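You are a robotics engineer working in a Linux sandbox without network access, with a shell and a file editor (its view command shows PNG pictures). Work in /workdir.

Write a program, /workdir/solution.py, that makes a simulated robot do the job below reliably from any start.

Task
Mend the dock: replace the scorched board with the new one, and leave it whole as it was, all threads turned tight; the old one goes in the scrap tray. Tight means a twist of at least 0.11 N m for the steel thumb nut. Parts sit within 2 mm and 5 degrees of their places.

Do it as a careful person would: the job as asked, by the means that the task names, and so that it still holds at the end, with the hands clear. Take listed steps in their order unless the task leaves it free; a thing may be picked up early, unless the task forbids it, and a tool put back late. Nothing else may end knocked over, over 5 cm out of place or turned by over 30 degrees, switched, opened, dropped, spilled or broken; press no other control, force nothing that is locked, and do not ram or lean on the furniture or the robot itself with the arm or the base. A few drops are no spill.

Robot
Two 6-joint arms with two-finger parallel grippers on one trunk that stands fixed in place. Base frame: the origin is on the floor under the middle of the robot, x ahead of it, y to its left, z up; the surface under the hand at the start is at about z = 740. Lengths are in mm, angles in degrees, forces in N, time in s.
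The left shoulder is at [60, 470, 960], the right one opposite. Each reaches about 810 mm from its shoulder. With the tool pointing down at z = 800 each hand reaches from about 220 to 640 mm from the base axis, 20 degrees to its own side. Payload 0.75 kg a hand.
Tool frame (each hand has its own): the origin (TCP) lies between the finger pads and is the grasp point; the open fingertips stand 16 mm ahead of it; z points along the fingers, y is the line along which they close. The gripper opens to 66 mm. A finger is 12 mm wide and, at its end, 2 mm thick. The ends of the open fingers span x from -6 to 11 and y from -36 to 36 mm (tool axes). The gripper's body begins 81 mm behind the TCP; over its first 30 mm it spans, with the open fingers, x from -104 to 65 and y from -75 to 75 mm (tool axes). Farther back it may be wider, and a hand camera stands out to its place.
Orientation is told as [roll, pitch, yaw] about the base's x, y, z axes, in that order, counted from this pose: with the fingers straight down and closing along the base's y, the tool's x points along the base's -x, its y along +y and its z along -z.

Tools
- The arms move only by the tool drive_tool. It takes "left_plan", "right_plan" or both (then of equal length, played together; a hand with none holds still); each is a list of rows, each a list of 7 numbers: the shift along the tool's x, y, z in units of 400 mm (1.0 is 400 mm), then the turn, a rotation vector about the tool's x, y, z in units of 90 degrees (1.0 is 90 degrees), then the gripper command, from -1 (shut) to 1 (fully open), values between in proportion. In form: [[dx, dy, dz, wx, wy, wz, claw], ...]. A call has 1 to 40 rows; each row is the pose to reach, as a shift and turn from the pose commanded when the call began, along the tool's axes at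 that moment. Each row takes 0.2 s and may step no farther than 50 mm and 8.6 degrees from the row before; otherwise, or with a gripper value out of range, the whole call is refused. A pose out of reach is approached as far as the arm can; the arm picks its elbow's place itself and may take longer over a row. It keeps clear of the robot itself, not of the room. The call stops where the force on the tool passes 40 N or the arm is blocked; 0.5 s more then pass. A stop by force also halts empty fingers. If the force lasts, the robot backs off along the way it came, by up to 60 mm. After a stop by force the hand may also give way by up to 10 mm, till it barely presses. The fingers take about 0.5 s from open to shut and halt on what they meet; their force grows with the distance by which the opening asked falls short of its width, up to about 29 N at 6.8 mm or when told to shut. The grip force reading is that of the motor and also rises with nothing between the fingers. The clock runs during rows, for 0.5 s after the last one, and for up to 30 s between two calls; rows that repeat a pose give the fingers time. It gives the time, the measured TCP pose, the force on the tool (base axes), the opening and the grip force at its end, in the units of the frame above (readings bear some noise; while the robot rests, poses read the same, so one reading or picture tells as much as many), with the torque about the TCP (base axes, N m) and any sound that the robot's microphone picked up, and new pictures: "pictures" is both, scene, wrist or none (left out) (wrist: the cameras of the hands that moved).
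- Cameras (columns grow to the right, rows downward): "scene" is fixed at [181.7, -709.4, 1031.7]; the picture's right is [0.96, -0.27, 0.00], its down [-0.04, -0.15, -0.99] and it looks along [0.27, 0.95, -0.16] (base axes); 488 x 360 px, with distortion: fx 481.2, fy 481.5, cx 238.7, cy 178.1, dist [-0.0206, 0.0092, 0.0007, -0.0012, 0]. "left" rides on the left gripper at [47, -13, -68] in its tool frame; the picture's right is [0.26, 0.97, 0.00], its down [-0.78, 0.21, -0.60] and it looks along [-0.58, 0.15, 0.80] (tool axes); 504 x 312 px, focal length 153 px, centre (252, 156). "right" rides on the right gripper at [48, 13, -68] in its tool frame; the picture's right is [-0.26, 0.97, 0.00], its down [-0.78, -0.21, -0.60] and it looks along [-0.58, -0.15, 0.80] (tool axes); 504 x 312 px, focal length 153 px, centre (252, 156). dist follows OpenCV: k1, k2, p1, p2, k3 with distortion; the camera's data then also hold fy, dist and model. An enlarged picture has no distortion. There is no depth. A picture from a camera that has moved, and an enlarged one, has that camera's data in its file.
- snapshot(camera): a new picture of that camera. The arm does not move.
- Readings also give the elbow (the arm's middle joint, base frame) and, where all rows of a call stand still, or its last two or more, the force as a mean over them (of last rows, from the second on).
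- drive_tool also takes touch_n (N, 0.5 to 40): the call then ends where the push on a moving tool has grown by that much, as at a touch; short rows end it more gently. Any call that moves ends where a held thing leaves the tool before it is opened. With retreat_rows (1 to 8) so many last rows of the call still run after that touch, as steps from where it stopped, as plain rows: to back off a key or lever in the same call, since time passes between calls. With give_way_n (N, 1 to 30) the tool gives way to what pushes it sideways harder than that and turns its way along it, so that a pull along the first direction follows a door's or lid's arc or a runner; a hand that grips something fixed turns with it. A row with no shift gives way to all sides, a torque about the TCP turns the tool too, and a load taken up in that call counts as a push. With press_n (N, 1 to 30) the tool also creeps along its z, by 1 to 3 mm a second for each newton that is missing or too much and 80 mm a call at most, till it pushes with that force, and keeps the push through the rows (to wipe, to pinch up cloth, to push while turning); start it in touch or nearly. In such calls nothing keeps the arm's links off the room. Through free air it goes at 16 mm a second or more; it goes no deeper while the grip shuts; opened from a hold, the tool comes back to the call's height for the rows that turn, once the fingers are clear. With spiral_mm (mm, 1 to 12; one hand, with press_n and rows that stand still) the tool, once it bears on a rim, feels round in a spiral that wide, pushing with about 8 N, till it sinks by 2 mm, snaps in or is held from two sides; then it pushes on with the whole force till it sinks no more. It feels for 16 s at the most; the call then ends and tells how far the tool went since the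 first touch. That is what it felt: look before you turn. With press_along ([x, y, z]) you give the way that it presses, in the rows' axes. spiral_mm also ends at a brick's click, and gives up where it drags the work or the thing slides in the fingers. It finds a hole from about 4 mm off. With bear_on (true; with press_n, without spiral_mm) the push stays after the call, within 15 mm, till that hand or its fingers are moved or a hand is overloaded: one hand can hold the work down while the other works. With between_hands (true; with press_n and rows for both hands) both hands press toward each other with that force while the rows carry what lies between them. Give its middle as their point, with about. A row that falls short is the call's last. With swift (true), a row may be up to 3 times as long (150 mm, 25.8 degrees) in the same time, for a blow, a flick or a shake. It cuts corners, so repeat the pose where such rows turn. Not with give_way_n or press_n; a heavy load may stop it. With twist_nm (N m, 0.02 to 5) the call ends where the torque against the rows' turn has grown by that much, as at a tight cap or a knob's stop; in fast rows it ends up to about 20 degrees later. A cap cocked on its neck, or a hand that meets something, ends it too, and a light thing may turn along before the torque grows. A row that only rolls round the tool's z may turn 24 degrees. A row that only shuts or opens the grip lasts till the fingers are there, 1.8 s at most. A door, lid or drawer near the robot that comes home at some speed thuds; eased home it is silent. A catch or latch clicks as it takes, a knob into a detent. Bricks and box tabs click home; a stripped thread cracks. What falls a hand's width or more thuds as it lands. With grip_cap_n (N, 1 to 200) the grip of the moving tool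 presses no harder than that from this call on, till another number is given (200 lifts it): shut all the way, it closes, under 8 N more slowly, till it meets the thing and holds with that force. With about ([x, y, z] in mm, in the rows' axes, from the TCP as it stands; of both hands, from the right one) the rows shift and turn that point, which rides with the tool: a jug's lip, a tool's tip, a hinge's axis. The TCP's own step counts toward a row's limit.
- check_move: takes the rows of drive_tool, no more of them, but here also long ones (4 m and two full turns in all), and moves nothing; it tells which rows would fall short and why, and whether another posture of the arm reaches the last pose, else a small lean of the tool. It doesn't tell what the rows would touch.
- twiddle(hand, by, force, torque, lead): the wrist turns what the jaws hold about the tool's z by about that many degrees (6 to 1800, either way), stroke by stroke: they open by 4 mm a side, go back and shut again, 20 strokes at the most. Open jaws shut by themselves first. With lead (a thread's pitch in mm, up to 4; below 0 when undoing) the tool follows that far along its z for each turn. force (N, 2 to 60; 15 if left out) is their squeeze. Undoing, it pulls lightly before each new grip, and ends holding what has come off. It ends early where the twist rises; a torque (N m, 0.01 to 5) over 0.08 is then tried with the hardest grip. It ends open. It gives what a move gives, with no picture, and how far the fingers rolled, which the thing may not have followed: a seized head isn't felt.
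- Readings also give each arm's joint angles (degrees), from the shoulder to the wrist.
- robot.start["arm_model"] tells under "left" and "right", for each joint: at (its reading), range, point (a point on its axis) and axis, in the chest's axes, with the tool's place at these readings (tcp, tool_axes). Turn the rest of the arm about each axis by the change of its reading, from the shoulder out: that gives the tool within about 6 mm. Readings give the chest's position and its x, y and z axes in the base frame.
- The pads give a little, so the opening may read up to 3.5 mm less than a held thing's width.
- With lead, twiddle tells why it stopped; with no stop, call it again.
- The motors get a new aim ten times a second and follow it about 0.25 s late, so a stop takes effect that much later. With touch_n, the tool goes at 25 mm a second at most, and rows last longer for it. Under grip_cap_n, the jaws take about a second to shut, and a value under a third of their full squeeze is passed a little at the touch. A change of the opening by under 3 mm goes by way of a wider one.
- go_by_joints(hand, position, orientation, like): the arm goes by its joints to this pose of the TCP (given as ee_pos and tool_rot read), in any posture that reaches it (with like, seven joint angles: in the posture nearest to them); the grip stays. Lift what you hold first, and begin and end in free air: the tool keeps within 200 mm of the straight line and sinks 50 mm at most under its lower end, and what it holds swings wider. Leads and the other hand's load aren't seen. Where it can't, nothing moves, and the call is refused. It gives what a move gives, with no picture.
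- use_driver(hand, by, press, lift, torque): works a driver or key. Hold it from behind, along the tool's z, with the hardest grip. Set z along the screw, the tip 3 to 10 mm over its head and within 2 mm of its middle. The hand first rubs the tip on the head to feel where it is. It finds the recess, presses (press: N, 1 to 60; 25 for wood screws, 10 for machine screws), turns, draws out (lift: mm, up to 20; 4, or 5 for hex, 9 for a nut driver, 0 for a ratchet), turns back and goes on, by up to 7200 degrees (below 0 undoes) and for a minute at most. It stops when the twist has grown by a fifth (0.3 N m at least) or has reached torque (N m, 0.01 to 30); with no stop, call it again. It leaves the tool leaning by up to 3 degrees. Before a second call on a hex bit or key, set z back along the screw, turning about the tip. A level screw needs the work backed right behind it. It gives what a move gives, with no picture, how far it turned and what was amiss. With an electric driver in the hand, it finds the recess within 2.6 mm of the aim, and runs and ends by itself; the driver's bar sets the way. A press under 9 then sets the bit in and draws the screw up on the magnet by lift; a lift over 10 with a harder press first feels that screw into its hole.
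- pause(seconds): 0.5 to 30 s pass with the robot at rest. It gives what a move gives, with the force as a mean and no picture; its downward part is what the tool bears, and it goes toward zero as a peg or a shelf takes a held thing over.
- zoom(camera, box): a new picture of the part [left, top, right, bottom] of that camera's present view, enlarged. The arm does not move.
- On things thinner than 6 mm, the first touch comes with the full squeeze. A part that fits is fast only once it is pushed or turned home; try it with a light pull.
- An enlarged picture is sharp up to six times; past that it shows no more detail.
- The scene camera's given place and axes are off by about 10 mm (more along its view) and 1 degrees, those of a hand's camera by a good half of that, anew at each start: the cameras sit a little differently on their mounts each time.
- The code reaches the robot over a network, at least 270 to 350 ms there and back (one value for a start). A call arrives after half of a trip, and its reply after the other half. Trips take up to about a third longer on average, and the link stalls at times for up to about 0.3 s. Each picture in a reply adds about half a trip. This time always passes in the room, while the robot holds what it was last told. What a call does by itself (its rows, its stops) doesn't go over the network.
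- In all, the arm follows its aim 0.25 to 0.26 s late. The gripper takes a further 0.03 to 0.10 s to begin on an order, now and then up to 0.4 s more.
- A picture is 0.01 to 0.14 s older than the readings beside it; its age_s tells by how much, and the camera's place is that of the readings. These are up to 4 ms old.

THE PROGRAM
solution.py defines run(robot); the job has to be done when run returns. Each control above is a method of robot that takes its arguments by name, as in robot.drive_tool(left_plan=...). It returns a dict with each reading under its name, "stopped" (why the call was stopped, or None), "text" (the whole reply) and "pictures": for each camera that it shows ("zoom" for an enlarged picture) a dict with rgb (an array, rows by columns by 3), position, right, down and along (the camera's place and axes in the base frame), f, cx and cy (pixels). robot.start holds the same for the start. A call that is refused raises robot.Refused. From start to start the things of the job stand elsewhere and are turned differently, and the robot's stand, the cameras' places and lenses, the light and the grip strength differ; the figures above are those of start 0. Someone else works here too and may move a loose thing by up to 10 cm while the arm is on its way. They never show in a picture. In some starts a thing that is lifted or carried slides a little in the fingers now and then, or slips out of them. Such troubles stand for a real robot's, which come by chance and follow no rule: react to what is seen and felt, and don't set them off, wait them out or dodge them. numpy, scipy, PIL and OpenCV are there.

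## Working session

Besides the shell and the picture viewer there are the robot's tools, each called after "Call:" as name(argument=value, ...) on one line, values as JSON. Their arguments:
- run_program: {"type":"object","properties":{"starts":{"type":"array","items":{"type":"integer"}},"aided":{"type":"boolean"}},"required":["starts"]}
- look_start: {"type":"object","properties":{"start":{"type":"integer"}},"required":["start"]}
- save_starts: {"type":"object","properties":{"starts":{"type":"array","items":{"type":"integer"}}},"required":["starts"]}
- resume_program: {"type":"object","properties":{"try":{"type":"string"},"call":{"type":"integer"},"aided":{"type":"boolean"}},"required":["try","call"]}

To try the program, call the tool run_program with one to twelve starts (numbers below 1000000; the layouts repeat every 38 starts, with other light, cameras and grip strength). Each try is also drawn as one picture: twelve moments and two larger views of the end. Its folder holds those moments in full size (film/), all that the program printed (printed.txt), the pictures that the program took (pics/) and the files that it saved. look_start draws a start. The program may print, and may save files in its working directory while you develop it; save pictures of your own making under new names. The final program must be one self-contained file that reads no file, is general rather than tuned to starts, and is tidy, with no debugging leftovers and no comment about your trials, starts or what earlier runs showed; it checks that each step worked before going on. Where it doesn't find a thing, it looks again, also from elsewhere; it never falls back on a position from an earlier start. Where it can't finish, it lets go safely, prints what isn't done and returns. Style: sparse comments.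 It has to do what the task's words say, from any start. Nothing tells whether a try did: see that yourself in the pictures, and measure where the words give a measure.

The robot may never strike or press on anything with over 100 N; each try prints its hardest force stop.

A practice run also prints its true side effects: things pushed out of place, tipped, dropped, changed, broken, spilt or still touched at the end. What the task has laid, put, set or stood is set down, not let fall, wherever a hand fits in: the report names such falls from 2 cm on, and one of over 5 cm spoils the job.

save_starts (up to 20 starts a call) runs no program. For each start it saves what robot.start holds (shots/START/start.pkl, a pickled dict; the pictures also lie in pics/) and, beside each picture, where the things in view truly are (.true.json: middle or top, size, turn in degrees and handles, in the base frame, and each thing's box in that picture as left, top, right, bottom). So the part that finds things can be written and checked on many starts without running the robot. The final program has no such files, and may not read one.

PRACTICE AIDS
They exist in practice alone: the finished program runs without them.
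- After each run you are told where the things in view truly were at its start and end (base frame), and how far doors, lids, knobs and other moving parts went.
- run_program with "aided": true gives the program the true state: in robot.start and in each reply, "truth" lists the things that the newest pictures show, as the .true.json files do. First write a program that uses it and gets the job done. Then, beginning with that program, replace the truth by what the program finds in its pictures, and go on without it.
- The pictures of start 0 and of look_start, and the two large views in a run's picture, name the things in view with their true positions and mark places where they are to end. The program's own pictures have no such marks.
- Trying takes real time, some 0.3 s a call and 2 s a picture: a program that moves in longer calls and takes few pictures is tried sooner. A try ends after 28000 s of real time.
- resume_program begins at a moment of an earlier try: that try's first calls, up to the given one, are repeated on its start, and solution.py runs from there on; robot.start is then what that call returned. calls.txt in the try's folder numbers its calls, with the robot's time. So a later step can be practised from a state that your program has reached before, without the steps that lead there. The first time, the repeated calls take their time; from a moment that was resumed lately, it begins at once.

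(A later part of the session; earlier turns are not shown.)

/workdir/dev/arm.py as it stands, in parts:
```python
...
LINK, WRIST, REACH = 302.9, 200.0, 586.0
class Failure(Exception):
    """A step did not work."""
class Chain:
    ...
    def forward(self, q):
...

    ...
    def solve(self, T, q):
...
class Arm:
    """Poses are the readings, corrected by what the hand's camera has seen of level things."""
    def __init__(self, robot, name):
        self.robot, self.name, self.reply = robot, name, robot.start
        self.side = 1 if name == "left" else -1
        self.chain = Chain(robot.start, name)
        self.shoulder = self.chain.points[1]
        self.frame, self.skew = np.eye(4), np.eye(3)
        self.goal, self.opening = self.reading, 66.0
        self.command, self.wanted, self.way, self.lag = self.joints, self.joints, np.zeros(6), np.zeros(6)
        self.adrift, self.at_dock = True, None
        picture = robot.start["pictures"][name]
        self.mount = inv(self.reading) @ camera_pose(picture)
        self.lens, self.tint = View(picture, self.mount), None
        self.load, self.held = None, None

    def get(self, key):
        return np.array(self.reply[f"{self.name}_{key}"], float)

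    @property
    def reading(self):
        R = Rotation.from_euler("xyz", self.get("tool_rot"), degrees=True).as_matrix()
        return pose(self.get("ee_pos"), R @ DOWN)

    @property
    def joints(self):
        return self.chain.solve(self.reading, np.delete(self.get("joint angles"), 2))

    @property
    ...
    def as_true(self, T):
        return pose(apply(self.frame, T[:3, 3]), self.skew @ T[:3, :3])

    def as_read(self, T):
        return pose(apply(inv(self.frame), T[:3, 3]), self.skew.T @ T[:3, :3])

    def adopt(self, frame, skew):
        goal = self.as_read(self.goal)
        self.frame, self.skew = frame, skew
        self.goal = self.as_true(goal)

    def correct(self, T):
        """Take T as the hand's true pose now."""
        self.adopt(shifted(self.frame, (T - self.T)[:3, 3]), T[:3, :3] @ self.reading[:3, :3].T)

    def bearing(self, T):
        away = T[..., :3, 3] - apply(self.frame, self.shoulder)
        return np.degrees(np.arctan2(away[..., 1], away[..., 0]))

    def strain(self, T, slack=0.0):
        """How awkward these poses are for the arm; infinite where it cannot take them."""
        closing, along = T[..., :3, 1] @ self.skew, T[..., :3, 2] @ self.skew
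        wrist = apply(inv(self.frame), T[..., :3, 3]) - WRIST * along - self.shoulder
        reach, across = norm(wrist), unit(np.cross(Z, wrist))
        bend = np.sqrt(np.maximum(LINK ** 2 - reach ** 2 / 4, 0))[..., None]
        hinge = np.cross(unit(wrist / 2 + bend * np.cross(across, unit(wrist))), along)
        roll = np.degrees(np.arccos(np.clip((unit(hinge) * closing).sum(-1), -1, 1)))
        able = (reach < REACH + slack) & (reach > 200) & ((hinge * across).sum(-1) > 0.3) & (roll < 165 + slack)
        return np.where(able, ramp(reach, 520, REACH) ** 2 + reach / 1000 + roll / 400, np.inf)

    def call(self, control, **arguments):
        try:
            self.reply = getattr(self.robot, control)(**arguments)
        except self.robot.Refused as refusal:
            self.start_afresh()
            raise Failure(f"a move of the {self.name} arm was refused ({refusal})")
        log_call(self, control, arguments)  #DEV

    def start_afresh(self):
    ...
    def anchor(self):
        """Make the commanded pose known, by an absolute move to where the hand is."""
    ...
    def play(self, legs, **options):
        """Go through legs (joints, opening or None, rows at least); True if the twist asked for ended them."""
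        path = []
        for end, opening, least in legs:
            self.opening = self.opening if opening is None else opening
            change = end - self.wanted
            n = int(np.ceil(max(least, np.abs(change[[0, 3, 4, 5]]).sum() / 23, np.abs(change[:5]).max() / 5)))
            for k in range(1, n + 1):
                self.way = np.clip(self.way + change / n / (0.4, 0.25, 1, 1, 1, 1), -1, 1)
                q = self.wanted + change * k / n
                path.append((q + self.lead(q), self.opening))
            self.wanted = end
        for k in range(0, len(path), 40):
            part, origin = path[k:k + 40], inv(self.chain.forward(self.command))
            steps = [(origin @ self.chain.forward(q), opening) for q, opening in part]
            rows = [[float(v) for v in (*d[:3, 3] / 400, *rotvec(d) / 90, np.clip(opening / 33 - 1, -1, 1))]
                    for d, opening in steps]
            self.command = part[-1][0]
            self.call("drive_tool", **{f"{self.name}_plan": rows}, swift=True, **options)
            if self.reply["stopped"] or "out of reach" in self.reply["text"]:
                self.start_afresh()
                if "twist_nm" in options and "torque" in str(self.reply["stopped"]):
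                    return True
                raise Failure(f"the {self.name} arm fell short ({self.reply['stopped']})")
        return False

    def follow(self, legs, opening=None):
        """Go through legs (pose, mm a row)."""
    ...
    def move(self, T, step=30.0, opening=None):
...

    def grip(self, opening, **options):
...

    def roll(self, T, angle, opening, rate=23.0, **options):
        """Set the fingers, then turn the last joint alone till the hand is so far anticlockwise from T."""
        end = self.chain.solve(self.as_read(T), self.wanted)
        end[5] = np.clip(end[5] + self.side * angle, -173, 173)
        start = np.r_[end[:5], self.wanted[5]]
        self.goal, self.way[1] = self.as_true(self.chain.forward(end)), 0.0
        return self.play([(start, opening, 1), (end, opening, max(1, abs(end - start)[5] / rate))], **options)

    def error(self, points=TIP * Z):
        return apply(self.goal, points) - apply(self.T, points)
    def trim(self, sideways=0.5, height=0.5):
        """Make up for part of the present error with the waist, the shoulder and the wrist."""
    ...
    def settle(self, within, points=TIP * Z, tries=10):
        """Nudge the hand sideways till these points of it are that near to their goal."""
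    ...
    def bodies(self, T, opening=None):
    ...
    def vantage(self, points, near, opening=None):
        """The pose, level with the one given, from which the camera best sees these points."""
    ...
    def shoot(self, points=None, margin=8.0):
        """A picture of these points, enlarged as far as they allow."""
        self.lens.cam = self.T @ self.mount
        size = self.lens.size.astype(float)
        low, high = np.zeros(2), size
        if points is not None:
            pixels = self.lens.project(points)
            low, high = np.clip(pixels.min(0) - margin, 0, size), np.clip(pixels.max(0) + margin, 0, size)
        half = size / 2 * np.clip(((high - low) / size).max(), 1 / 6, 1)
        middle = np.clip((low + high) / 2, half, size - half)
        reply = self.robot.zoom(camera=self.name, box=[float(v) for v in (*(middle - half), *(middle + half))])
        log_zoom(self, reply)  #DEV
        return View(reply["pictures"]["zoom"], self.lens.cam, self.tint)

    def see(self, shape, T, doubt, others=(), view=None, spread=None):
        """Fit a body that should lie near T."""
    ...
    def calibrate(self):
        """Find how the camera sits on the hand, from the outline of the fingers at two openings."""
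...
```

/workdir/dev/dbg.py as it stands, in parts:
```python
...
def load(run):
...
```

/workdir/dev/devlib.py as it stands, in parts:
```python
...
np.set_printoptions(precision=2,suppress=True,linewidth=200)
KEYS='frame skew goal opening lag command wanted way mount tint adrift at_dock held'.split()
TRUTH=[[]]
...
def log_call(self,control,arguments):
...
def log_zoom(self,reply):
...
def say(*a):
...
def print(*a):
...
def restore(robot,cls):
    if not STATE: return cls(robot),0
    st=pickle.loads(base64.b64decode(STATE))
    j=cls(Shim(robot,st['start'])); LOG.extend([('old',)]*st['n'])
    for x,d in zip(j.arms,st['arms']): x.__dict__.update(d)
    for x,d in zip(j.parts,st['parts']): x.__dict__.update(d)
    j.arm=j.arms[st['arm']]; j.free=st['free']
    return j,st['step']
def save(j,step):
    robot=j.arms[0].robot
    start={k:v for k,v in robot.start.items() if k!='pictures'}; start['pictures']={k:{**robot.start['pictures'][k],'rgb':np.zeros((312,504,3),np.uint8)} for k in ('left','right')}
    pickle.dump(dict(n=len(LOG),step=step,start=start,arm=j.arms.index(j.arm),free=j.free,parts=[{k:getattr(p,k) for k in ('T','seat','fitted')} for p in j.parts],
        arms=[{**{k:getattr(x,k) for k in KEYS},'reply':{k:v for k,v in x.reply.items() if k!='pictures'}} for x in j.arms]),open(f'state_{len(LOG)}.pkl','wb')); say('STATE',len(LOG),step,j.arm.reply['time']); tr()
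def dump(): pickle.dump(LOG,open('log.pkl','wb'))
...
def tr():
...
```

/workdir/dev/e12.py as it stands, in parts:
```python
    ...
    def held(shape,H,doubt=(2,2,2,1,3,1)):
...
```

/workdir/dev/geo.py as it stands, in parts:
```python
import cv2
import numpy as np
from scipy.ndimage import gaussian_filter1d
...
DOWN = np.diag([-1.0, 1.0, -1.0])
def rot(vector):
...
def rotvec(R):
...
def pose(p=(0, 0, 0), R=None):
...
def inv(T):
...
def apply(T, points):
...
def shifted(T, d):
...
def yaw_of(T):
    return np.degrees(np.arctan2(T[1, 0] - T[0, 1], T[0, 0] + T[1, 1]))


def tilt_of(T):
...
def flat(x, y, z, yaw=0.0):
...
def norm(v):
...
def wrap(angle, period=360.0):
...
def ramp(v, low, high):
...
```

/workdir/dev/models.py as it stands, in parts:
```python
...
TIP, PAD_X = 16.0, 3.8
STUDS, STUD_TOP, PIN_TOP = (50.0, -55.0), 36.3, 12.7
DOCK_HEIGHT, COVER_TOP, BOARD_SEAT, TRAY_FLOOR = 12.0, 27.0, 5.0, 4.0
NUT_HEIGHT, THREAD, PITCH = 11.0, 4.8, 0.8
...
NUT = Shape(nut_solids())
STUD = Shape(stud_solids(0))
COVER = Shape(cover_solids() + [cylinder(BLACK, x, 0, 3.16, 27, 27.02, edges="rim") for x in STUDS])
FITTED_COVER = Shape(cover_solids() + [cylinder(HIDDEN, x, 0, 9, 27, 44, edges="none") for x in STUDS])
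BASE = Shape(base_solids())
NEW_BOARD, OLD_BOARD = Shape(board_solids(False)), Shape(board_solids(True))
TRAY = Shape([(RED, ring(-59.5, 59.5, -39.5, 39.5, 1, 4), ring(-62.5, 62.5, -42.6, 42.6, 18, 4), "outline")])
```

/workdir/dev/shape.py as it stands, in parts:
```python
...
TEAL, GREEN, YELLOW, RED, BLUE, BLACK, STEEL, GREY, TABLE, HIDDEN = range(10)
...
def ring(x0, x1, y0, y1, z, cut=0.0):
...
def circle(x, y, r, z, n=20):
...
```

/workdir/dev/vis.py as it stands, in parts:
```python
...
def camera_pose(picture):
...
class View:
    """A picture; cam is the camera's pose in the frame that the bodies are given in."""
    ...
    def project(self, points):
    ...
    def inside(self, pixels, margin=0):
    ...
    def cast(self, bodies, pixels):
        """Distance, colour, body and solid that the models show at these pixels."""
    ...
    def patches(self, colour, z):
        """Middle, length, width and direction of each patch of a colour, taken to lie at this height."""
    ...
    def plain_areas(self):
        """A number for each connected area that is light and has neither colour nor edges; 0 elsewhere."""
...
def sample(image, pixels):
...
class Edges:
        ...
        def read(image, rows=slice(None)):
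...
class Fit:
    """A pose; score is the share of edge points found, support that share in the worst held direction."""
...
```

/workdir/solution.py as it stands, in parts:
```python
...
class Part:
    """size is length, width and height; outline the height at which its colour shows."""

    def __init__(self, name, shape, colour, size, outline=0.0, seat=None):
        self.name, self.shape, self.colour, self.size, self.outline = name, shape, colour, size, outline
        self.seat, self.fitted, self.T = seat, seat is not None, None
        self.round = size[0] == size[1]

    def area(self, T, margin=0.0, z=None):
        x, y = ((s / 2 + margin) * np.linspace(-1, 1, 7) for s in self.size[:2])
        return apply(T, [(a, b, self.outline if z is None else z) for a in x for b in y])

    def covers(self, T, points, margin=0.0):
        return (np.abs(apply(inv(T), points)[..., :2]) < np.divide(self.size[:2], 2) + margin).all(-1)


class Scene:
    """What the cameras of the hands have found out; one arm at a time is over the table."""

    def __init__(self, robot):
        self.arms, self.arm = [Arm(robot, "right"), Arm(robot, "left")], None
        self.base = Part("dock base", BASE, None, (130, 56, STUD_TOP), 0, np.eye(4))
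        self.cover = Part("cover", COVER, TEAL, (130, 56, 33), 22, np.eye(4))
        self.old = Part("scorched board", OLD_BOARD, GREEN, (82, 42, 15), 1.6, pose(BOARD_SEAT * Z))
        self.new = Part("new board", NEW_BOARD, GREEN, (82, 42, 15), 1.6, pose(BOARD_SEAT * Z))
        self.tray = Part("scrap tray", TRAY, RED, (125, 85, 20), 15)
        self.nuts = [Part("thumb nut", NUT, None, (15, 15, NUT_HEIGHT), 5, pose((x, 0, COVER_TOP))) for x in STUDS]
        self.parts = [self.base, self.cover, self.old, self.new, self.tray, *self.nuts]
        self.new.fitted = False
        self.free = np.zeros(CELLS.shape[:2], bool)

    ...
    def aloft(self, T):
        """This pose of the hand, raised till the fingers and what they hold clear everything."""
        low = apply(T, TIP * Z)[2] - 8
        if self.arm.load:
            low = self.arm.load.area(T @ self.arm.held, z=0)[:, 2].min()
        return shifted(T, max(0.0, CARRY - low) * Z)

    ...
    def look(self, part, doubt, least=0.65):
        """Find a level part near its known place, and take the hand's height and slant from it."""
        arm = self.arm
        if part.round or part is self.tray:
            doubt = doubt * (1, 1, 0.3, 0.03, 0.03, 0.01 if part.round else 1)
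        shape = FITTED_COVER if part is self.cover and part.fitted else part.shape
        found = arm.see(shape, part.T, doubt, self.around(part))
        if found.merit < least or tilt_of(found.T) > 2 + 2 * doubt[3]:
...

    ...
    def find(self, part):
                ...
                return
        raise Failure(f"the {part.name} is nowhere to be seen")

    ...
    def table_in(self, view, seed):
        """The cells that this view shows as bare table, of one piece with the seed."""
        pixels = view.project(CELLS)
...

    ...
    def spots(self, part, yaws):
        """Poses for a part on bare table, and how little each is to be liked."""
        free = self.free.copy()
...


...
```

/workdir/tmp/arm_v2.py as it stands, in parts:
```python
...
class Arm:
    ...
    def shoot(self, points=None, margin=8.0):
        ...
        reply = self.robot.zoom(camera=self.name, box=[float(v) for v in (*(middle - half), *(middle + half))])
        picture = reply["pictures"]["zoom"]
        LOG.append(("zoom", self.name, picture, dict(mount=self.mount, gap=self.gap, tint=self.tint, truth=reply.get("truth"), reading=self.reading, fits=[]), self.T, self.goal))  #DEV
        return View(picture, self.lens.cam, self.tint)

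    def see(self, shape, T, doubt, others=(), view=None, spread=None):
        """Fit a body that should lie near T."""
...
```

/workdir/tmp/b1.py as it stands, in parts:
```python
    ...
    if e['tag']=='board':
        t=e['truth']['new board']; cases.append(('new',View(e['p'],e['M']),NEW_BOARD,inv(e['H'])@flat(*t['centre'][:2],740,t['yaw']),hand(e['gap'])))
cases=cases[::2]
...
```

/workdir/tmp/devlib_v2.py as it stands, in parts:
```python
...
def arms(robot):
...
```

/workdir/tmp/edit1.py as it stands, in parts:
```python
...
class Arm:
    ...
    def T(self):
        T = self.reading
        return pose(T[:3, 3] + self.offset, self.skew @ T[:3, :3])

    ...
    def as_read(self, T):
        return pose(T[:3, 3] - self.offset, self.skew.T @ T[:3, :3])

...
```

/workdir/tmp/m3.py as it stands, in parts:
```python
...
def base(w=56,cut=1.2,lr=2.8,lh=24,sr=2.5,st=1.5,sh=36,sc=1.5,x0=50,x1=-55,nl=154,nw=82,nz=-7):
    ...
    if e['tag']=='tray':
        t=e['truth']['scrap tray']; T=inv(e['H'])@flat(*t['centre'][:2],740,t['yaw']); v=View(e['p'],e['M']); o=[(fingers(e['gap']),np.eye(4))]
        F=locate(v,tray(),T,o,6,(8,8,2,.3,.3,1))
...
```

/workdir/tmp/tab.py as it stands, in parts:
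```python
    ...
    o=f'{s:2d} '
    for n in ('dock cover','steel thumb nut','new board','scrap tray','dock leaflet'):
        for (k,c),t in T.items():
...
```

View /workdir/tmp/a.png

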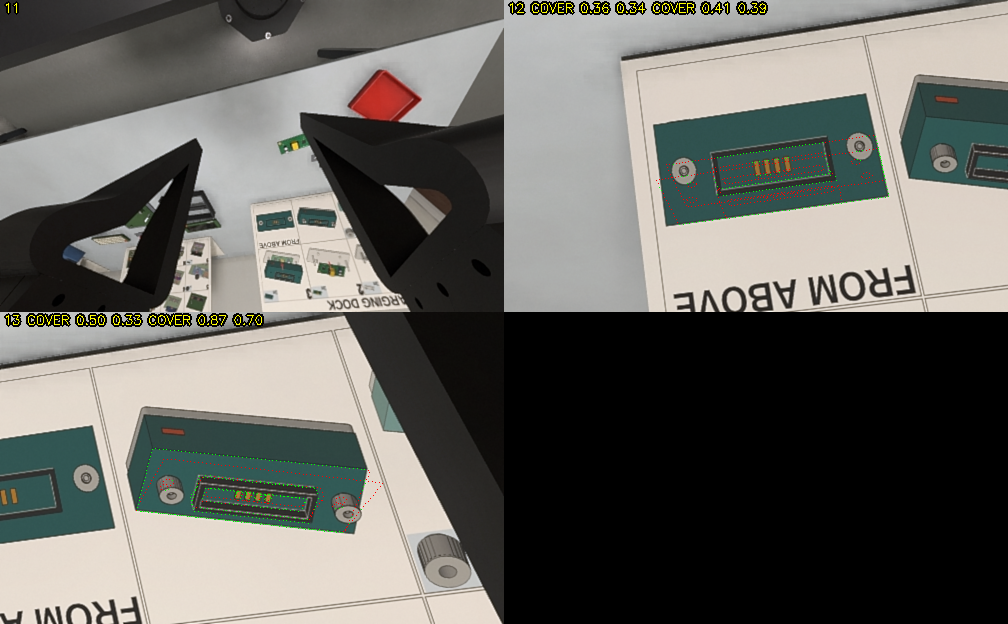

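```bash
cd /workdir/dev; python3 - <<'E'
import re
def sub(path,pairs):
    t=open(path).read()
    for a,b in pairs:
        assert t.count(a)==1,(path,a,t.count(a))
        t=t.replace(a,b)
    open(path,'w').write(t)
open('../tmp/ed.py','w').write('''def sub(path,*pairs):
    path='/workdir/dev/'+path+'.py'
    t=open(path).read()
    for a,b in pairs:
        assert t.count(a)==1,(path,a,t.count(a))
        t=t.replace(a,b)
    open(path,'w').write(t)
def method(path,name,text):
    """replace a whole def"""
    import re
    path='/workdir/dev/'+path+'.py'
    t=open(path).read()+'\\n\\n    def END'
    m=list(re.finditer(r'(?ms)^    def %s\\(.*?(?=\\n+(?:    def |    @|class |def |# -))'%name,t)); assert len(m)==1,(name,len(m))
    a,b=m[0].span()
    t=t[:a]+text.strip('\\n')+t[b:] if text else t[:a].rstrip('\\n')+t[b:]
    open(path,'w').write(t[:-len('\\n\\n    def END')])
''')
E
cd /workdir/tmp; python3 - <<'E'
from ed import *
sub('arm',
('''        self.frame, self.skew = np.eye(4), np.eye(3)
''','''        self.reading, self.offset, self.skew, self.corrections = self.read(), np.zeros(3), np.eye(3), {}
'''),
('''        self.adrift, self.at_dock = True, None
''','''        self.adrift = True
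'''),
('''        self.mount = inv(self.reading) @ camera_pose(picture)
''','''        self.mount = self.given_mount = inv(self.reading) @ camera_pose(picture)
'''),
('''    @property
    def reading(self):''','''    def read(self):'''),
('pose(apply(self.frame, T[:3, 3]), self.skew','pose(T[:3, 3] + self.offset, self.skew'),
('pose(apply(inv(self.frame), T[:3, 3]), self.skew.T','pose(T[:3, 3] - self.offset, self.skew.T'),
('def adopt(self, frame, skew)','def adopt(self, offset, skew)'),
('self.frame, self.skew = frame, skew','self.offset, self.skew = offset, skew'),
('self.adopt(shifted(self.frame, (T - self.T)[:3, 3]),','self.adopt((T - self.reading)[:3, 3],'),
('T[..., :3, 3] - apply(self.frame, self.shoulder)','T[..., :3, 3] - self.offset - self.shoulder'),
('apply(inv(self.frame), T[..., :3, 3]) - WRIST','T[..., :3, 3] - self.offset - WRIST'),
('''        log_call(self, control, arguments)  #DEV
''','''        self.reading = self.read()
        log_call(self, control, arguments)  #DEV
'''),
('''        log_zoom(self, reply)  #DEV
        return View(reply["pictures"]["zoom"], self.lens.cam, self.tint)
''','''        picture = reply["pictures"]["zoom"]
        self.reading = camera_pose(picture) @ inv(self.given_mount)
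        log_zoom(self, reply)  #DEV
        return View(picture, self.T @ self.mount, self.tint)
'''))
method('arm','roll','''
    def roll(self, T, angle, opening, rate=23.0, **options):
        """Set the fingers, then turn the last joint alone till the hand is so far anticlockwise from T."""
        start, end = self.wanted, self.chain.solve(self.as_read(T), self.wanted)
        end[5] = np.clip(end[5] + self.side * angle, -173, 173)
        self.goal, self.way[1] = self.as_true(self.chain.forward(end)), 0.0
        legs = [(start, None, 1), (start, opening, 1)] if opening != self.opening else []
        return self.play(legs + [(end, None, max(1, abs(end - start)[5] / rate))], **options)
''')
method('arm','lower','''
    def descend(self, T, heights):
        """Go down through these heights over T, making up for the error at each."""
        for height in heights:
            self.trim(0.5, 0.6)
            self.move(shifted(T, height * Z), 3.0)

    def lower(self, T, heights):
        """Go down through these heights over T till something bears the hand; True if it does."""
        free, force = -np.inf, np.inf
        for height in heights:
            free, force = max(free, min(self.error()[2], 1)), min(force, self.get("contact_force")[2])
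            self.move(shifted(T, height * Z), 1.0)
            short = free - self.error()[2]
            if short > 3.5 or short > 1.2 and self.get("contact_force")[2] > max(5, force + 3):
                return True
        return False
''')
method('arm','ease','''
    def ease(self, by):
        """Stop pushing: take this much of the error off the goal."""
        self.goal = shifted(self.goal, -by)
        self.wanted, self.way[1] = self.chain.solve(self.as_read(self.goal), self.wanted), 0.0
        self.play([(self.wanted, None, 1)])
''')
sub('devlib',("KEYS='frame skew goal opening lag command wanted way mount tint adrift at_dock held'","KEYS='offset skew goal opening lag command wanted way mount tint adrift reading held'"),
("    j.arm=j.arms[st['arm']]","    for x in j.arms: x.corrections={j.parts[k]:v for k,v in x.corrections.items()}; x.load=x.load and j.parts[x.load]\n    j.arm=j.arms[st['arm']]"),
("'reply':{k","'corrections':{j.parts.index(k):v for k,v in x.corrections.items()},'load':x.load and j.parts.index(x.load),'reply':{k"))
E
cd /workdir/dev; cp scene.py ../tmp/scene_v1.py; cat > scene.py <<'E'
from arm import *  #DEV
# ---------------------------------------------------------------- where things are

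TABLE_TOP, CARRY = 740.0, 808.0
ROUGH, FINE = np.array([12, 12, 6, 1.5, 1.5, 5]), np.array([4, 4, 2, 0.4, 0.4, 1.5])
CELL = 4.0
CELLS = np.stack(np.meshgrid(np.arange(150, 750, CELL), np.arange(-400, 460, CELL), TABLE_TOP, indexing="ij"), -1)[:, :, 0]


class Lost(Failure):
    """A part is nowhere to be seen."""


class Part:
    """size is length, width and height; outline the height at which its colour shows."""

    def __init__(self, name, shape, colour, size, outline, seat=None, hold=None):
        self.name, self.shape, self.colour, self.size, self.outline = name, shape, colour, size, outline
        self.seat, self.hold, self.fitted, self.T = seat, hold, seat is not None, None
        self.round = size[0] == size[1]

    def area(self, T, margin=0.0, z=None):
        x, y = ((s / 2 + margin) * np.linspace(-1, 1, 7) for s in self.size[:2])
        return apply(T, [(a, b, self.outline if z is None else z) for a in x for b in y])

    def covers(self, T, points, margin=0.0):
        return (np.abs(apply(inv(T), points)[..., :2]) < np.divide(self.size[:2], 2) + margin).all(-1)


class Scene:
    """What the cameras of the hands have found out; one arm at a time is over the table."""

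    def __init__(self, robot):
        self.arms, self.arm = [Arm(robot, "right"), Arm(robot, "left")], None
        self.base = Part("dock base", BASE, None, (130, 56, STUD_TOP), 0, np.eye(4))
        self.cover = Part("cover", COVER, TEAL, (130, 56, 33), 22, np.eye(4), COVER_HOLD)
        self.old = Part("scorched board", OLD_BOARD, GREEN, (82, 42, 15), 1.6, pose(BOARD_SEAT * Z), BOARD_HOLD)
        self.new = Part("new board", NEW_BOARD, GREEN, (82, 42, 15), 1.6, pose(BOARD_SEAT * Z), BOARD_HOLD)
        self.tray = Part("scrap tray", TRAY, RED, (125, 85, 20), 15)
        self.nuts = [Part("thumb nut", NUT, None, (15, 15, NUT_HEIGHT), 5, pose((x, 0, COVER_TOP)), NUT_HOLD) for x in STUDS]
        self.parts = [self.base, self.cover, self.old, self.new, self.tray, *self.nuts]
        self.new.fitted = False
        self.free = np.zeros(CELLS.shape[:2], bool)

    @property
    def face(self):
        return self.cover if self.cover.fitted else self.base

    def put_dock(self, T):
        for part in self.parts:
            if part.fitted:
                part.T = T @ part.seat

    def resting(self, but=None):
        return [p for p in self.parts if p.T is not None and p is not but and p is not self.arm.load]

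    def around(self, part, T=None):
        T = part.T if T is None else T
        return [(p.shape, p.T) for p in self.resting(part)
                if norm((p.T - T)[:3, 3]) < 130 and not (p.fitted and p.colour == GREEN and self.cover.fitted)]

    def park(self, arm):
        if arm.adrift:
            arm.anchor()
        arm.lag[:] = 0
        arm.move(pose((280, arm.side * 400, 980), DOWN), 70, 66)

    def use(self, arm):
        if self.arm not in (None, arm):
            self.rise()
            self.park(self.arm)
        self.arm = arm

    def aloft(self, T):
        """This pose of the hand, raised till the fingers and what they hold clear everything."""
        low = apply(T, TIP * Z)[2] - 8
        if self.arm.load:
            low = self.arm.load.area(T @ self.arm.held, z=0)[:, 2].min()
        return shifted(T, max(0.0, CARRY - low) * Z)

    def rise(self):
        arm = self.arm
        top = self.aloft(arm.goal)
        climb = (top - arm.goal)[2, 3]
        if climb > 4:
            arm.follow([(shifted(arm.goal, min(climb / 2, 20) * Z), 4), (top, 8)])
        if arm.adrift:
            arm.anchor()

    def travel(self, T, opening=None):
        self.rise()
        self.arm.lag[:] = 0
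        self.arm.move(self.aloft(T), 20 if self.arm.load else 40, opening)

    def recall(self, part):
        """Take up the correction that the arm last had at this part."""
        known = self.arm.corrections
        self.arm.adopt(*known[part if part in known and not part.fitted else self.base])

    def look(self, part, doubt, least=0.65):
        """Find a level part near its known place, and take the hand's height and slant from it."""
        arm = self.arm
        if part.round or part is self.tray:
            doubt = doubt * (1, 1, 0.3, 0.03, 0.03, 0.01 if part.round else 1)
        shape = FITTED_COVER if part is self.cover and part.fitted else part.shape
        found = arm.see(shape, part.T, doubt, self.around(part))
        if found.merit < least or tilt_of(found.T) > 2 + 2 * doubt[3]:
            return False
        level = flat(*found.T[:2, 3], part.T[2, 3], yaw_of(found.T))
        hand = level @ inv(found.T) @ arm.T
        back = (arm.T - hand)[:3, 3] * (1, 1, 0)
        arm.correct(shifted(hand, back))
        part.T = shifted(level, back)
        if part is self.face:
            self.put_dock(part.T)
        arm.corrections[self.base if part is self.face else part] = arm.offset, arm.skew
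        return True

    def sight(self, part, *doubts):
        """Look at a part; where it has gone from its place, find it and give up the present step."""
        if not any(self.look(part, doubt) for doubt in doubts):
            if not part.fitted:
                self.find(part)
            raise Failure(f"the {part.name} was not seen where it had been")

    def visit(self, part, near, opening=None):
        """Look at a part from beside this pose of the hand."""
        self.rise()
        self.recall(part)
        near = self.aloft(near)
        near[2, 3] = max(near[2, 3], part.T[2, 3] + part.outline + 0.6 * part.size[0])
        self.travel(self.arm.vantage(part.area(part.T, 10), near, opening), opening)
        self.sight(part, ROUGH, 2 * ROUGH)

    def spot(self, part, view):
        """Pick a part out of a wide view."""
        z = TABLE_TOP + (DOCK_HEIGHT if part.fitted else 0)
        best, eye = Fit(None), view.cam[:3, 3]
        for middle, length, width, yaw in view.patches(part.colour, z + part.outline):
            near = min(norm(middle - arm.shoulder[:2]) for arm in self.arms) < (690 if part.fitted else 800)
            near = near if part.T is None else norm(middle - part.T[:2, 3]) < 180
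            if not (near and 0.7 < length / part.size[0] < 1.45 and 0.6 < width / part.size[1] < 1.9):
                continue
            close = self.arm.shoot(part.area(flat(*middle, z, yaw), 22), 4)
            for flip in (0,) if part is self.tray else (0, 180):
                found = self.arm.see(part.shape, flat(*middle, z, yaw + flip), (10, 10, 10, 3, 3, 10), (), close,
                                     (40, 40, 40, 5, 5, 20))
                if part.colour == GREEN:
                    tape = sample(close.colour[YELLOW], close.project(apply(found.T, ring(-4, 4, -6, 6, 15)))[None])
                    if (tape.mean() > 0.5) != (part is self.new):
                        continue
                if tilt_of(found.T) < 10:
                    best = max(best, found, key=lambda f: f.merit)
        if best.merit < (0.8 if part.fitted else 0.72):
            return False
        where = eye + (best.T[:3, 3] - eye) * (z - eye[2]) / (best.T[2, 3] - eye[2])
        part.T = flat(*where, yaw_of(best.T))
        if part.fitted:
            self.put_dock(part.T)
        return True

    def overviews(self, arm, more=False):
        self.use(arm)
        places = [(430, 130, 0, 14), (290, 130, 0, 0)]
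        if more:
            places += [(380, 280, -80, 0), (380, 120, -80, 10), (240, 250, 0, 0), (480, 250, 0, 22)]
        for x, y, yaw, lean in places:
            self.travel(flat(x, arm.side * y, 1020, arm.side * yaw) @ pose(R=rot(-lean * Y) @ DOWN), 66)
            yield arm.shoot()

    def over(self, T, height):
        """A pose of the hand above this place, leaning as far as its reach demands."""
        lean = np.clip((norm((T[:3, 3] - self.arm.shoulder)[:2]) - 520) / 5, 0, 28)
        return flat(*T[:3, 3], self.arm.bearing(T)) @ pose(height * Z, rot(-lean * Y) @ DOWN)

    def views_near(self, T):
        arm = self.arm
        self.rise()
        yield arm.shoot()
        for angle in (0, 90, 180, 270):
            side = shifted(T, rot(angle * Z) @ (60 * X))
            self.travel(arm.vantage(circle(*side[:2, 3], 70, TABLE_TOP), self.over(side, 130)))
            yield arm.shoot()

    def find(self, part):
        if part.T is not None and any(self.spot(part, view) for view in self.views_near(part.T)):
            return
        if self.arm.load:
            raise Failure(f"the {part.name} is not in sight")
        for arm in sorted(self.arms, key=lambda a: a is not self.arm):
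            if any(self.spot(part, view) for view in self.overviews(arm, more=True)):
                return
        raise Lost(f"the {part.name} is nowhere to be seen")

    def register(self, arm):
        """Correct an arm's readings at the dock, so that both arms agree on its place."""
        cover, known = self.cover, self.base.T if any(a.corrections for a in self.arms) else None
        self.travel(arm.vantage(cover.area(cover.T, 25), self.over(cover.T, 200), 66), 66)
        self.spot(cover, arm.shoot())
        self.sight(cover, np.array([12, 12, 25, 6, 6, 6]), np.array([35, 35, 25, 6, 6, 6]))
        self.travel(arm.vantage(cover.area(cover.T, 10), self.over(cover.T, 105)))
        self.sight(cover, ROUGH, 2 * ROUGH)
        if known is not None:
            arm.correct(shifted(arm.T, (known - cover.T)[:3, 3]))
            arm.corrections[self.base] = arm.offset, arm.skew
            self.put_dock(known)
        print("    registered skew", rotvec(arm.skew), "offset", arm.offset)  #DEV

    def table_in(self, view, seed):
        """The cells that this view shows as bare table, of one piece with the seed."""
        pixels = view.project(CELLS)
        column, row = np.rint(np.clip(pixels, 0, view.size - 1)).astype(int).transpose(2, 0, 1)
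        area = view.plain_areas()[row, column] * view.inside(pixels)
        for _ in range(2):
            votes = np.bincount(area[seed], minlength=2)[1:]
            table = (area == votes.argmax() + 1) & (votes.max() > 30)
            area = cv2.connectedComponents(cv2.morphologyEx(table.astype(np.uint8), cv2.MORPH_OPEN, np.ones((5, 5))))[1]
        return table

    def survey(self):
        for arm in self.arms[::-1]:
            self.park(arm)
        for arm in self.arms:
            self.use(arm)
            for y in (240, 120, 0):
                self.travel(pose((340, arm.side * y, 860), DOWN))
                if arm.calibrate():
                    break
            if self.cover.T is None:
                self.find(self.cover)
                self.use(arm)
            self.register(arm)
            for view in self.overviews(arm):
                self.free |= self.table_in(view, self.free | self.base.covers(self.base.T, CELLS, 60))
                for part in (self.tray, self.new):
                    if part.T is None or part.T[1, 3] * arm.side > 0:
                        self.spot(part, view)
        for part in (self.tray, self.new):
            if part.T is None:
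                self.find(part)

    def spots(self, part):
        """Poses for a part on bare table, and how little each is to be liked."""
        free = self.free.copy()
        for other in self.resting(part):
            free &= ~other.covers(other.T, CELLS, (38, 16) if other is self.base else 5)
        room = cv2.distanceTransform(np.pad(free, 1).astype(np.uint8), cv2.DIST_L2, 5)[1:-1, 1:-1] * CELL
        cells = CELLS[::4, ::4][room[::4, ::4] > 25]
        poses = flat(*cells.T[:, :, None], np.arange(0, 1 if part.round else 360, 30)).reshape(-1, 4, 4)
        spine = np.linspace(-0.5, 0.5, 3) * (part.size[0] - part.size[1])
        probes = poses[:, None, :2, 3] + spine[:, None] * poses[:, None, :2, 0]
        index = np.clip(np.rint((probes - CELLS[0, 0, :2]) / CELL).astype(int), 0, np.subtract(room.shape, 1))
        margin = room[index[..., 0], index[..., 1]].min(1) - max(0.7 * part.size[1], 20)
        away = (poses - self.base.T)[:, :2, 3]
        cost = 2 * ramp(margin, 40, 10) + norm(away) / 400 + 3 * ramp(away[:, 0], 0, 80)
        return poses[margin > 10], cost[margin > 10]
E
python3 - <<'E'
import sys; sys.path.insert(0,'/workdir/tmp')
from ed import *
sub('geo',('import cv2\n','from collections import namedtuple\n\nimport cv2\n'))
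open('/workdir/dev/models.py','a').write('''
# The fingertips' height on a part, the pads' offset, the opening round it and on it, the height over
# its seat at which it meets its pins or studs, and its holes for them.
Hold = namedtuple("Hold", "height offset opening gap entry holes")
BOARD_HOLD = Hold(4.5, PAD_X, 32, 18.9, PIN_TOP - BOARD_SEAT, [(-35, 15, 0), (35, 15, 0)])
COVER_HOLD = Hold(14.0, PAD_X, 66, 54.9, STUD_TOP - 24, [(x, 0, 24) for x in STUDS])
NUT_HOLD = Hold(4.0, 2.5, 26, 13.5, STUD_TOP - COVER_TOP - THREAD, [(0, 0, 0)])
''')
E
cat > job.py <<'E'
from scene import *  #DEV
# ---------------------------------------------------------------- moving parts

HOUSING = ring(-104, 65, -75, 75, -81)
FULL_GRIP, NUT_OPENING = 200, 21


def grasp_at(height, offset, lean, flip=0):
    """The hand in a part's frame, with its fingertips at this height."""
    dip = 4 * np.cos(np.radians(lean)) + 5 * np.sin(np.radians(abs(lean)))
    return flat(0, 0, height + dip, flip) @ pose(R=rot(-lean * Y) @ DOWN) @ pose((-offset, 0, 4 - TIP))


def facing(part, arm, T):
    """A round part is taken to face away from the arm's shoulder."""
    return flat(T[..., 0, 3], T[..., 1, 3], T[..., 2, 3], arm.bearing(T)) if part.round else T


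def effort(part, arm, grasp, T, slack=0.0):
    hand = facing(part, arm, T) @ grasp
    lowest = (hand[..., 2, :3] @ HOUSING.T).min(-1) + hand[..., 2, 3]
    return np.where(lowest > CARRY - 13 - slack, arm.strain(hand, slack), np.inf)


class Job(Scene):
    """A place is the base, the tray, or None for anywhere on the table."""

    def ways(self, part):
        """Each arm and grasp that could move a part, and how little it is to be liked."""
        if self.arm.load:
            return [(self.arm, inv(self.arm.held), 0.0)]
        ways = []
        for arm in self.arms:
            for flip in (0,) if part.round else (0, 180):
                for lean in range(0, 31, 2) if part.round else range(-32, 33, 4):
                    grasp = grasp_at(part.hold.height, part.hold.offset, lean, flip)
                    cost = effort(part, arm, grasp, part.T) + (lean / (10 if part.round else 20)) ** 2
                    if np.isfinite(cost):
                        ways.append((arm, grasp, cost + 0.2 * (arm is not self.arm)))
        return ways

    def targets(self, part, place):
        if place is None:
            poses, costs = self.spots(part)
            turn = np.abs(wrap(yaw_of(poses) - yaw_of(part.T)))
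            return poses, costs + (0 if part.round else turn / 150)
        if place is self.base:
            return (place.T @ part.seat)[None], np.zeros(1)
        x, yaw = np.array([(x, yaw + flip) for x, yaw in ((0, 0), (-10, 0), (10, 0), (0, -14), (0, 14)) for flip in (0, 180)]).T
        return place.T @ flat(x, 0, TRAY_FLOOR, yaw), 0.5 * ((x != 0) | (yaw % 180 != 0))

    def plan(self, part, place):
        """Arm, grasp and target of a part's next move, and whether that ends at the place or on the way there."""
        slack = 7.0 if self.arm.load else 0.0
        poses, costs = self.targets(part, place)
        options = []
        for arm, grasp, cost in self.ways(part):
            total = cost + costs + effort(part, arm, grasp, poses, slack)
            if len(total):
                options.append((total.min(), arm, grasp, poses[total.argmin()], True))
        if place and min([option[0] for option in options], default=np.inf) > 4.5:
            stops, onward = self.targets(part, None)
            onward = onward + self.onward(part, stops, poses, costs) + 1.5
            for arm, grasp, cost in self.ways(part) if len(stops) else ():
                total = cost + onward + effort(part, arm, grasp, stops, slack)
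                options.append((total.min(), arm, grasp, stops[total.argmin()], False))
        best = min(options, key=lambda option: option[0], default=(np.inf,))
        if not np.isfinite(best[0]):
            raise Lost(f"no arm can take the {part.name} where it must go")
        print("    plan", part.name, best[1].name, "cost %.1f lean %.0f" % (best[0], 180 - tilt_of(best[2])), best[3][:3, 3], round(yaw_of(best[3])), best[4])  #DEV
        return best[1:]

    def onward(self, part, stops, poses, costs):
        """The least effort of taking a part from each of these stops to one of these poses."""
        least = np.full(len(stops), np.inf)
        for arm in self.arms:
            for flip in (0,) if part.round else (0, 180):
                for lean in range(0, 31, 2) if part.round else range(-32, 33, 4):
                    grasp = grasp_at(part.hold.height, part.hold.offset, lean, flip)
                    cost = (costs + effort(part, arm, grasp, poses)).min() + (lean / 20) ** 2
                    if np.isfinite(cost):
                        least = np.minimum(least, cost + effort(part, arm, grasp, stops, -10))
        return least

    def approach(self, part, grasp, opening):
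        """Bring the open fingers round a part."""
        arm, ground = self.arm, self.face if part.fitted else part

        def hand(height=0.0):
            return shifted(facing(part, arm, part.T) @ grasp, height * Z)

        self.visit(ground, hand(), opening)
        self.travel(hand(34), opening)
        arm.move(hand(24), 5)
        if ground is not part:
            self.look(ground, 1.5 * FINE)
        self.sight(part, 1.5 * FINE, ROUGH)
        arm.descend(hand(), (19, 15))
        arm.settle(1.5)
        self.sight(part, FINE, ROUGH)
        arm.move(hand(14))
        arm.settle(1.2)
        arm.descend(hand(), (4, 0))
        if arm.error()[2] < -3:
            raise Failure(f"the fingers met something beside the {part.name}")
        arm.settle(1.0)

    def check_hold(self):
        """Make sure that the load is in the fingers, and see how it sits there."""
        arm, part = self.arm, self.arm.load
        if abs(arm.gap - part.hold.gap) < 4:
            for doubt in ((2, 2, 2, 1, 3, 1), (6, 3, 8, 3, 15, 3)):
                T = arm.T @ arm.held
                found = arm.see(part.shape, T, np.multiply(doubt, (1, 1, 1, 1, 1, 0.01 if part.round else 1)))
                if found.merit > (0.5 if part.round else 0.65):
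                    arm.held = inv(arm.T) @ found.T
                    return
        raise Failure(f"the {part.name} does not sit in the fingers")

    def take(self, part, grasp):
        arm = self.arm
        if part.round and part.fitted:
            self.unscrew(part, 180 - tilt_of(grasp))
            arm.move(facing(part, arm, part.T) @ grasp, 1.0)
            arm.settle(1.0)
        else:
            self.approach(part, grasp, part.hold.opening)
        before = arm.error()
        arm.grip(0, grip_cap_n=FULL_GRIP)
        if abs(arm.gap - part.hold.gap) > 3:
            arm.grip(part.hold.opening)
            raise Failure(f"the fingers missed the {part.name}")
        arm.held = inv(arm.T) @ facing(part, arm, part.T)
        arm.held[1, 3] = 0.0
        if part.fitted:
            arm.ease((arm.error() - before) * (1, 1, 0))
        arm.load, part.fitted = part, False
        self.rise()
        self.check_hold()

    def release(self, T, opening):
        """Let go of the load, which rests at T."""
        arm = self.arm
        arm.ease(arm.error()[2] * Z)
        arm.grip(opening)
        arm.load.T, arm.load = T, None

    def is_bare(self, part, T):
        arm, points = self.arm, part.area(T, 14, 4)
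        self.travel(arm.vantage(points, self.aloft(T @ inv(arm.held))))
        view = arm.shoot(points)
        pixels = view.project(points)
        shown = view.inside(pixels)
        for step in ((-9, -9), (-9, 9), (9, -9), (9, 9)):
            shown &= np.isinf(view.cast(arm.bodies(arm.T) + self.around(part, T), pixels + step)[0])
        coloured = sample(np.max(view.colour, axis=0), pixels[None])[0] > 0.6
        print("    bare", shown.sum(), (shown & coloured).sum())  #DEV
        return (shown & coloured).sum() < 2

    def set_down(self, part, T):
        arm = self.arm
        self.travel(T @ inv(arm.held))
        arm.move(shifted(T @ inv(arm.held), 26 * Z), 6)
        self.check_hold()
        hand = T @ inv(arm.held)
        arm.descend(hand, (18, 10))
        if not arm.lower(hand, np.arange(8, -18, -2.0)):
            raise Failure(f"nothing bears the {part.name}")
        rest = arm.T @ arm.held
        print("    touch at %.1f" % (rest - T)[2, 3])  #DEV
        if (rest - T)[2, 3] > 10:
            self.free &= ~part.covers(T, CELLS)
            raise Failure(f"something lies under the {part.name}")
        arm.correct(shifted(arm.T, (T - rest)[2, 3] * Z))
        self.release(flat(*rest[:2, 3], T[2, 3], yaw_of(rest)), part.hold.opening)
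        arm.move(shifted(arm.goal, 26 * Z), 4)
        self.sight(part, FINE, ROUGH)

    def aim(self, part):
        """The pose in which the load will rest on the dock."""
        arm = self.arm
        if part is self.cover:
            return self.base.T
        self.sight(self.face, 1.5 * FINE, ROUGH)
        if not part.round:
            return self.base.T @ part.seat
        others = [(COVER, self.cover.T)]
        stud = arm.see(STUD, self.base.T @ pose(part.seat[0, 3] * X), (5, 5, 0.1, 0.01, 0.01, 0.01), others)
        if stud.merit < 0.5:
            raise Failure("a stud was not seen")
        self.put_dock(stud.T @ pose(-part.seat[0, 3] * X))
        return facing(part, arm, self.base.T @ part.seat)

    def insert(self, part):
        """Lower the load over its pins or studs, feeling round where it rests on top of them."""
        arm, entry, holes = self.arm, part.hold.entry, part.hold.holes
        self.recall(self.base)
        seat = facing(part, arm, self.base.T @ part.seat)
        self.travel(shifted(seat @ inv(arm.held), (entry + 32) * Z))
        arm.move(shifted(seat @ inv(arm.held), (entry + (23 if part.round else 14)) * Z), 4)
        self.check_hold()
        seat = self.aim(part)
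        for offset in [np.zeros(3), *circle(0, 0, 1.5 if part.round else 2.0, 0, 6)[[0, 3, 1, 4, 2, 5]]]:
            hand = shifted(seat, offset) @ inv(arm.held)
            arm.descend(hand, (entry + 9, entry + 5))
            arm.settle(1.0)
            self.check_hold()
            hand = shifted(seat, offset) @ inv(arm.held)
            arm.move(shifted(hand, (entry + 2) * Z), 2)
            arm.settle(0.5, apply(arm.held, holes))
            arm.lower(hand, np.arange(entry - 1, -9, -2.0))
            self.check_hold()
            height = (apply(arm.T @ arm.held, holes) - apply(seat, holes))[:, 2]
            print("    rests at", height, offset)  #DEV
            if height.max() < 0.5 * entry and np.ptp(height) < 3:
                self.release(seat, NUT_OPENING if part.round else part.hold.opening)
                part.fitted = True
                return
            arm.move(shifted(hand, (entry + 15) * Z), 3)
        raise Failure(f"the {part.name} would not go on")

    def put(self, part, place):
        """Set the load down; True if that is at the place."""
        for _ in range(4):
            _, _, T, there = self.plan(part, place)
            T = facing(part, self.arm, T)
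            if there and place is self.base:
                self.insert(part)
                return True
            if there and place is self.tray:
                self.visit(place, T @ inv(self.arm.held))
                _, _, T, there = self.plan(part, place)
            if there and place is self.tray or self.is_bare(part, T):
                self.set_down(part, T)
                return there
            self.free &= ~part.covers(T, CELLS, 10)
        raise Failure(f"there is no room for the {part.name}")

    def bring(self, part, place):
        for _ in range(6):
            try:
                if not self.arm.load:
                    arm, grasp, T, there = self.plan(part, place)
                    self.use(arm)
                    if part is self.cover and place and there:
                        self.visit(self.base, T @ grasp, 66)
                        self.travel(T @ grasp)
                        arm.move(shifted(T @ grasp, 24 * Z), 5)
                        self.sight(self.base, 1.5 * FINE, ROUGH)
                    self.take(part, grasp)
                if self.put(part, place):
                    return
            except Lost:
                raise
            except Failure as failure:
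                print(f"Trying again: {failure}.")
                raise  #DEV
        raise Failure(f"the {part.name} could not be moved")

    # ------------------------------------------------------------ the thumb nuts

    def spindle(self, nut, lean, offset=0.0):
        """The pose of the hand that turns a nut."""
        foot = flat(*nut.T[:2, 3], self.base.T[2, 3] + COVER_TOP, self.arm.bearing(nut.T))
        return foot @ pose(9.4 * Z, rot(-lean * Y) @ DOWN) @ pose((-offset, 0, 3 - TIP))

    def wind_back(self, hand, angle):
        arm = self.arm
        arm.roll(hand, angle, NUT_OPENING)
        if abs(arm.error()[2]) > 1.2:
            arm.trim(0.0, 0.6)
        arm.settle(1.2)

    def raise_nut(self, nut, height):
        nut.seat[2, 3] = COVER_TOP + np.clip(height, 0, THREAD)
        nut.T = flat(*nut.T[:2, 3], (self.base.T @ nut.seat)[2, 3])

    def gauge(self, nut):
        """How far a nut stands above the cover."""
        self.look(self.cover, FINE)
        found = self.arm.see(NUT, nut.T, (4, 4, 3, 0.3, 0.3, 0.01), self.around(nut))
        print("    gauge %.1f" % ((found.T - self.base.T)[2, 3] - COVER_TOP)); tr()  #DEV
        if found.merit < 0.5:
            raise Failure("a thumb nut was not seen on its stud")
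        nut.T = flat(*found.T[:3, 3])
        return (found.T - self.base.T)[2, 3] - COVER_TOP

    def unscrew(self, nut, lean):
        arm = self.arm
        self.approach(nut, inv(facing(nut, arm, nut.T)) @ self.spindle(nut, lean, 1.5), NUT_OPENING)
        for angle, force, rate, offset in [(67, FULL_GRIP, 8, 1.5)] * 2 + [(315, 6, 23, 0)] * 7:
            hand = self.spindle(nut, lean, offset)
            self.wind_back(hand, -angle / 2)
            arm.roll(hand, angle / 2, 0, rate, grip_cap_n=force)
            if abs(arm.gap - nut.hold.gap) > 3:
                raise Failure("the fingers slid off a thumb nut")
            if TRUTH[0]: arm.shoot(apply(nut.T, NUT.points)); tr()  #DEV
        self.wind_back(hand, 0)
        self.raise_nut(nut, THREAD)
        self.gauge(nut)

    def screw(self, nut):
        arm = self.arm
        lean = 180 - tilt_of(arm.goal)
        for angle in [315] * 6 + [225]:
            hand = self.spindle(nut, lean)
            self.wind_back(hand, angle / 2)
            arm.roll(hand, -angle / 2, 0, grip_cap_n=8, **({"twist_nm": 0.02} if angle < 315 else {}))
            if TRUTH[0]: arm.shoot(apply(nut.T, NUT.points)); tr()  #DEV
        self.wind_back(hand, 0)
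        self.raise_nut(nut, 0)
        self.gauge(nut)
        self.raise_nut(nut, 0)
        hand = self.spindle(nut, lean, 1.5)
        for _ in range(14):
            self.wind_back(hand, 45)
            arm.grip(0, grip_cap_n=FULL_GRIP)
            snug = arm.roll(hand, -45, 0, 6, twist_nm=0.07)
            if TRUTH[0]: arm.shoot(apply(nut.T, NUT.points)); tr()  #DEV
            if snug and arm.roll(arm.goal, -25, 0, 3, twist_nm=0.17):
                break
        else:
            raise Failure("a thumb nut would not come tight")
        arm.grip(NUT_OPENING)
        if TRUTH[0]: arm.shoot(apply(nut.T, NUT.points)); tr()  #DEV
        self.rise()

    def steps(self):
        first, second = self.nuts
        return [("find the things", self.survey),
                ("take off the first thumb nut", lambda: self.bring(first, None)),
                ("take off the second thumb nut", lambda: self.bring(second, None)),
                ("lift off the cover", lambda: self.bring(self.cover, None)),
                ("put the scorched board in the tray", lambda: self.bring(self.old, self.tray)),
                ("fit the new board", lambda: self.bring(self.new, self.base)),
                ("put the cover back", lambda: self.bring(self.cover, self.base)),
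                ("put on the second thumb nut", lambda: self.bring(second, self.base)),
                ("tighten the second thumb nut", lambda: self.screw(second)),
                ("put on the first thumb nut", lambda: self.bring(first, self.base)),
                ("tighten the first thumb nut", lambda: self.screw(first))]


def run(robot):
    job, done = restore(robot, Job)
    try:
        for name, step in job.steps()[done:]:
            say("STEP", name)
            step()
            done += 1
            save(job, done)
        job.use(None)
    finally:
        dump()
E
python3 - <<'E'
import sys; sys.path.insert(0,'/workdir/tmp')
from ed import *
sub('geo',('np.arctan2(T[1, 0] - T[0, 1], T[0, 0] + T[1, 1])','np.arctan2(T[..., 1, 0] - T[..., 0, 1], T[..., 0, 0] + T[..., 1, 1])'))
E
grep -n "twist\|torque" ../runs/023_start3/trace.txt | cut -c1-260 | head -12
python3 build.py devlib job
```

```text
grep: ../runs/023_start3/trace.txt: No such file or directory
```

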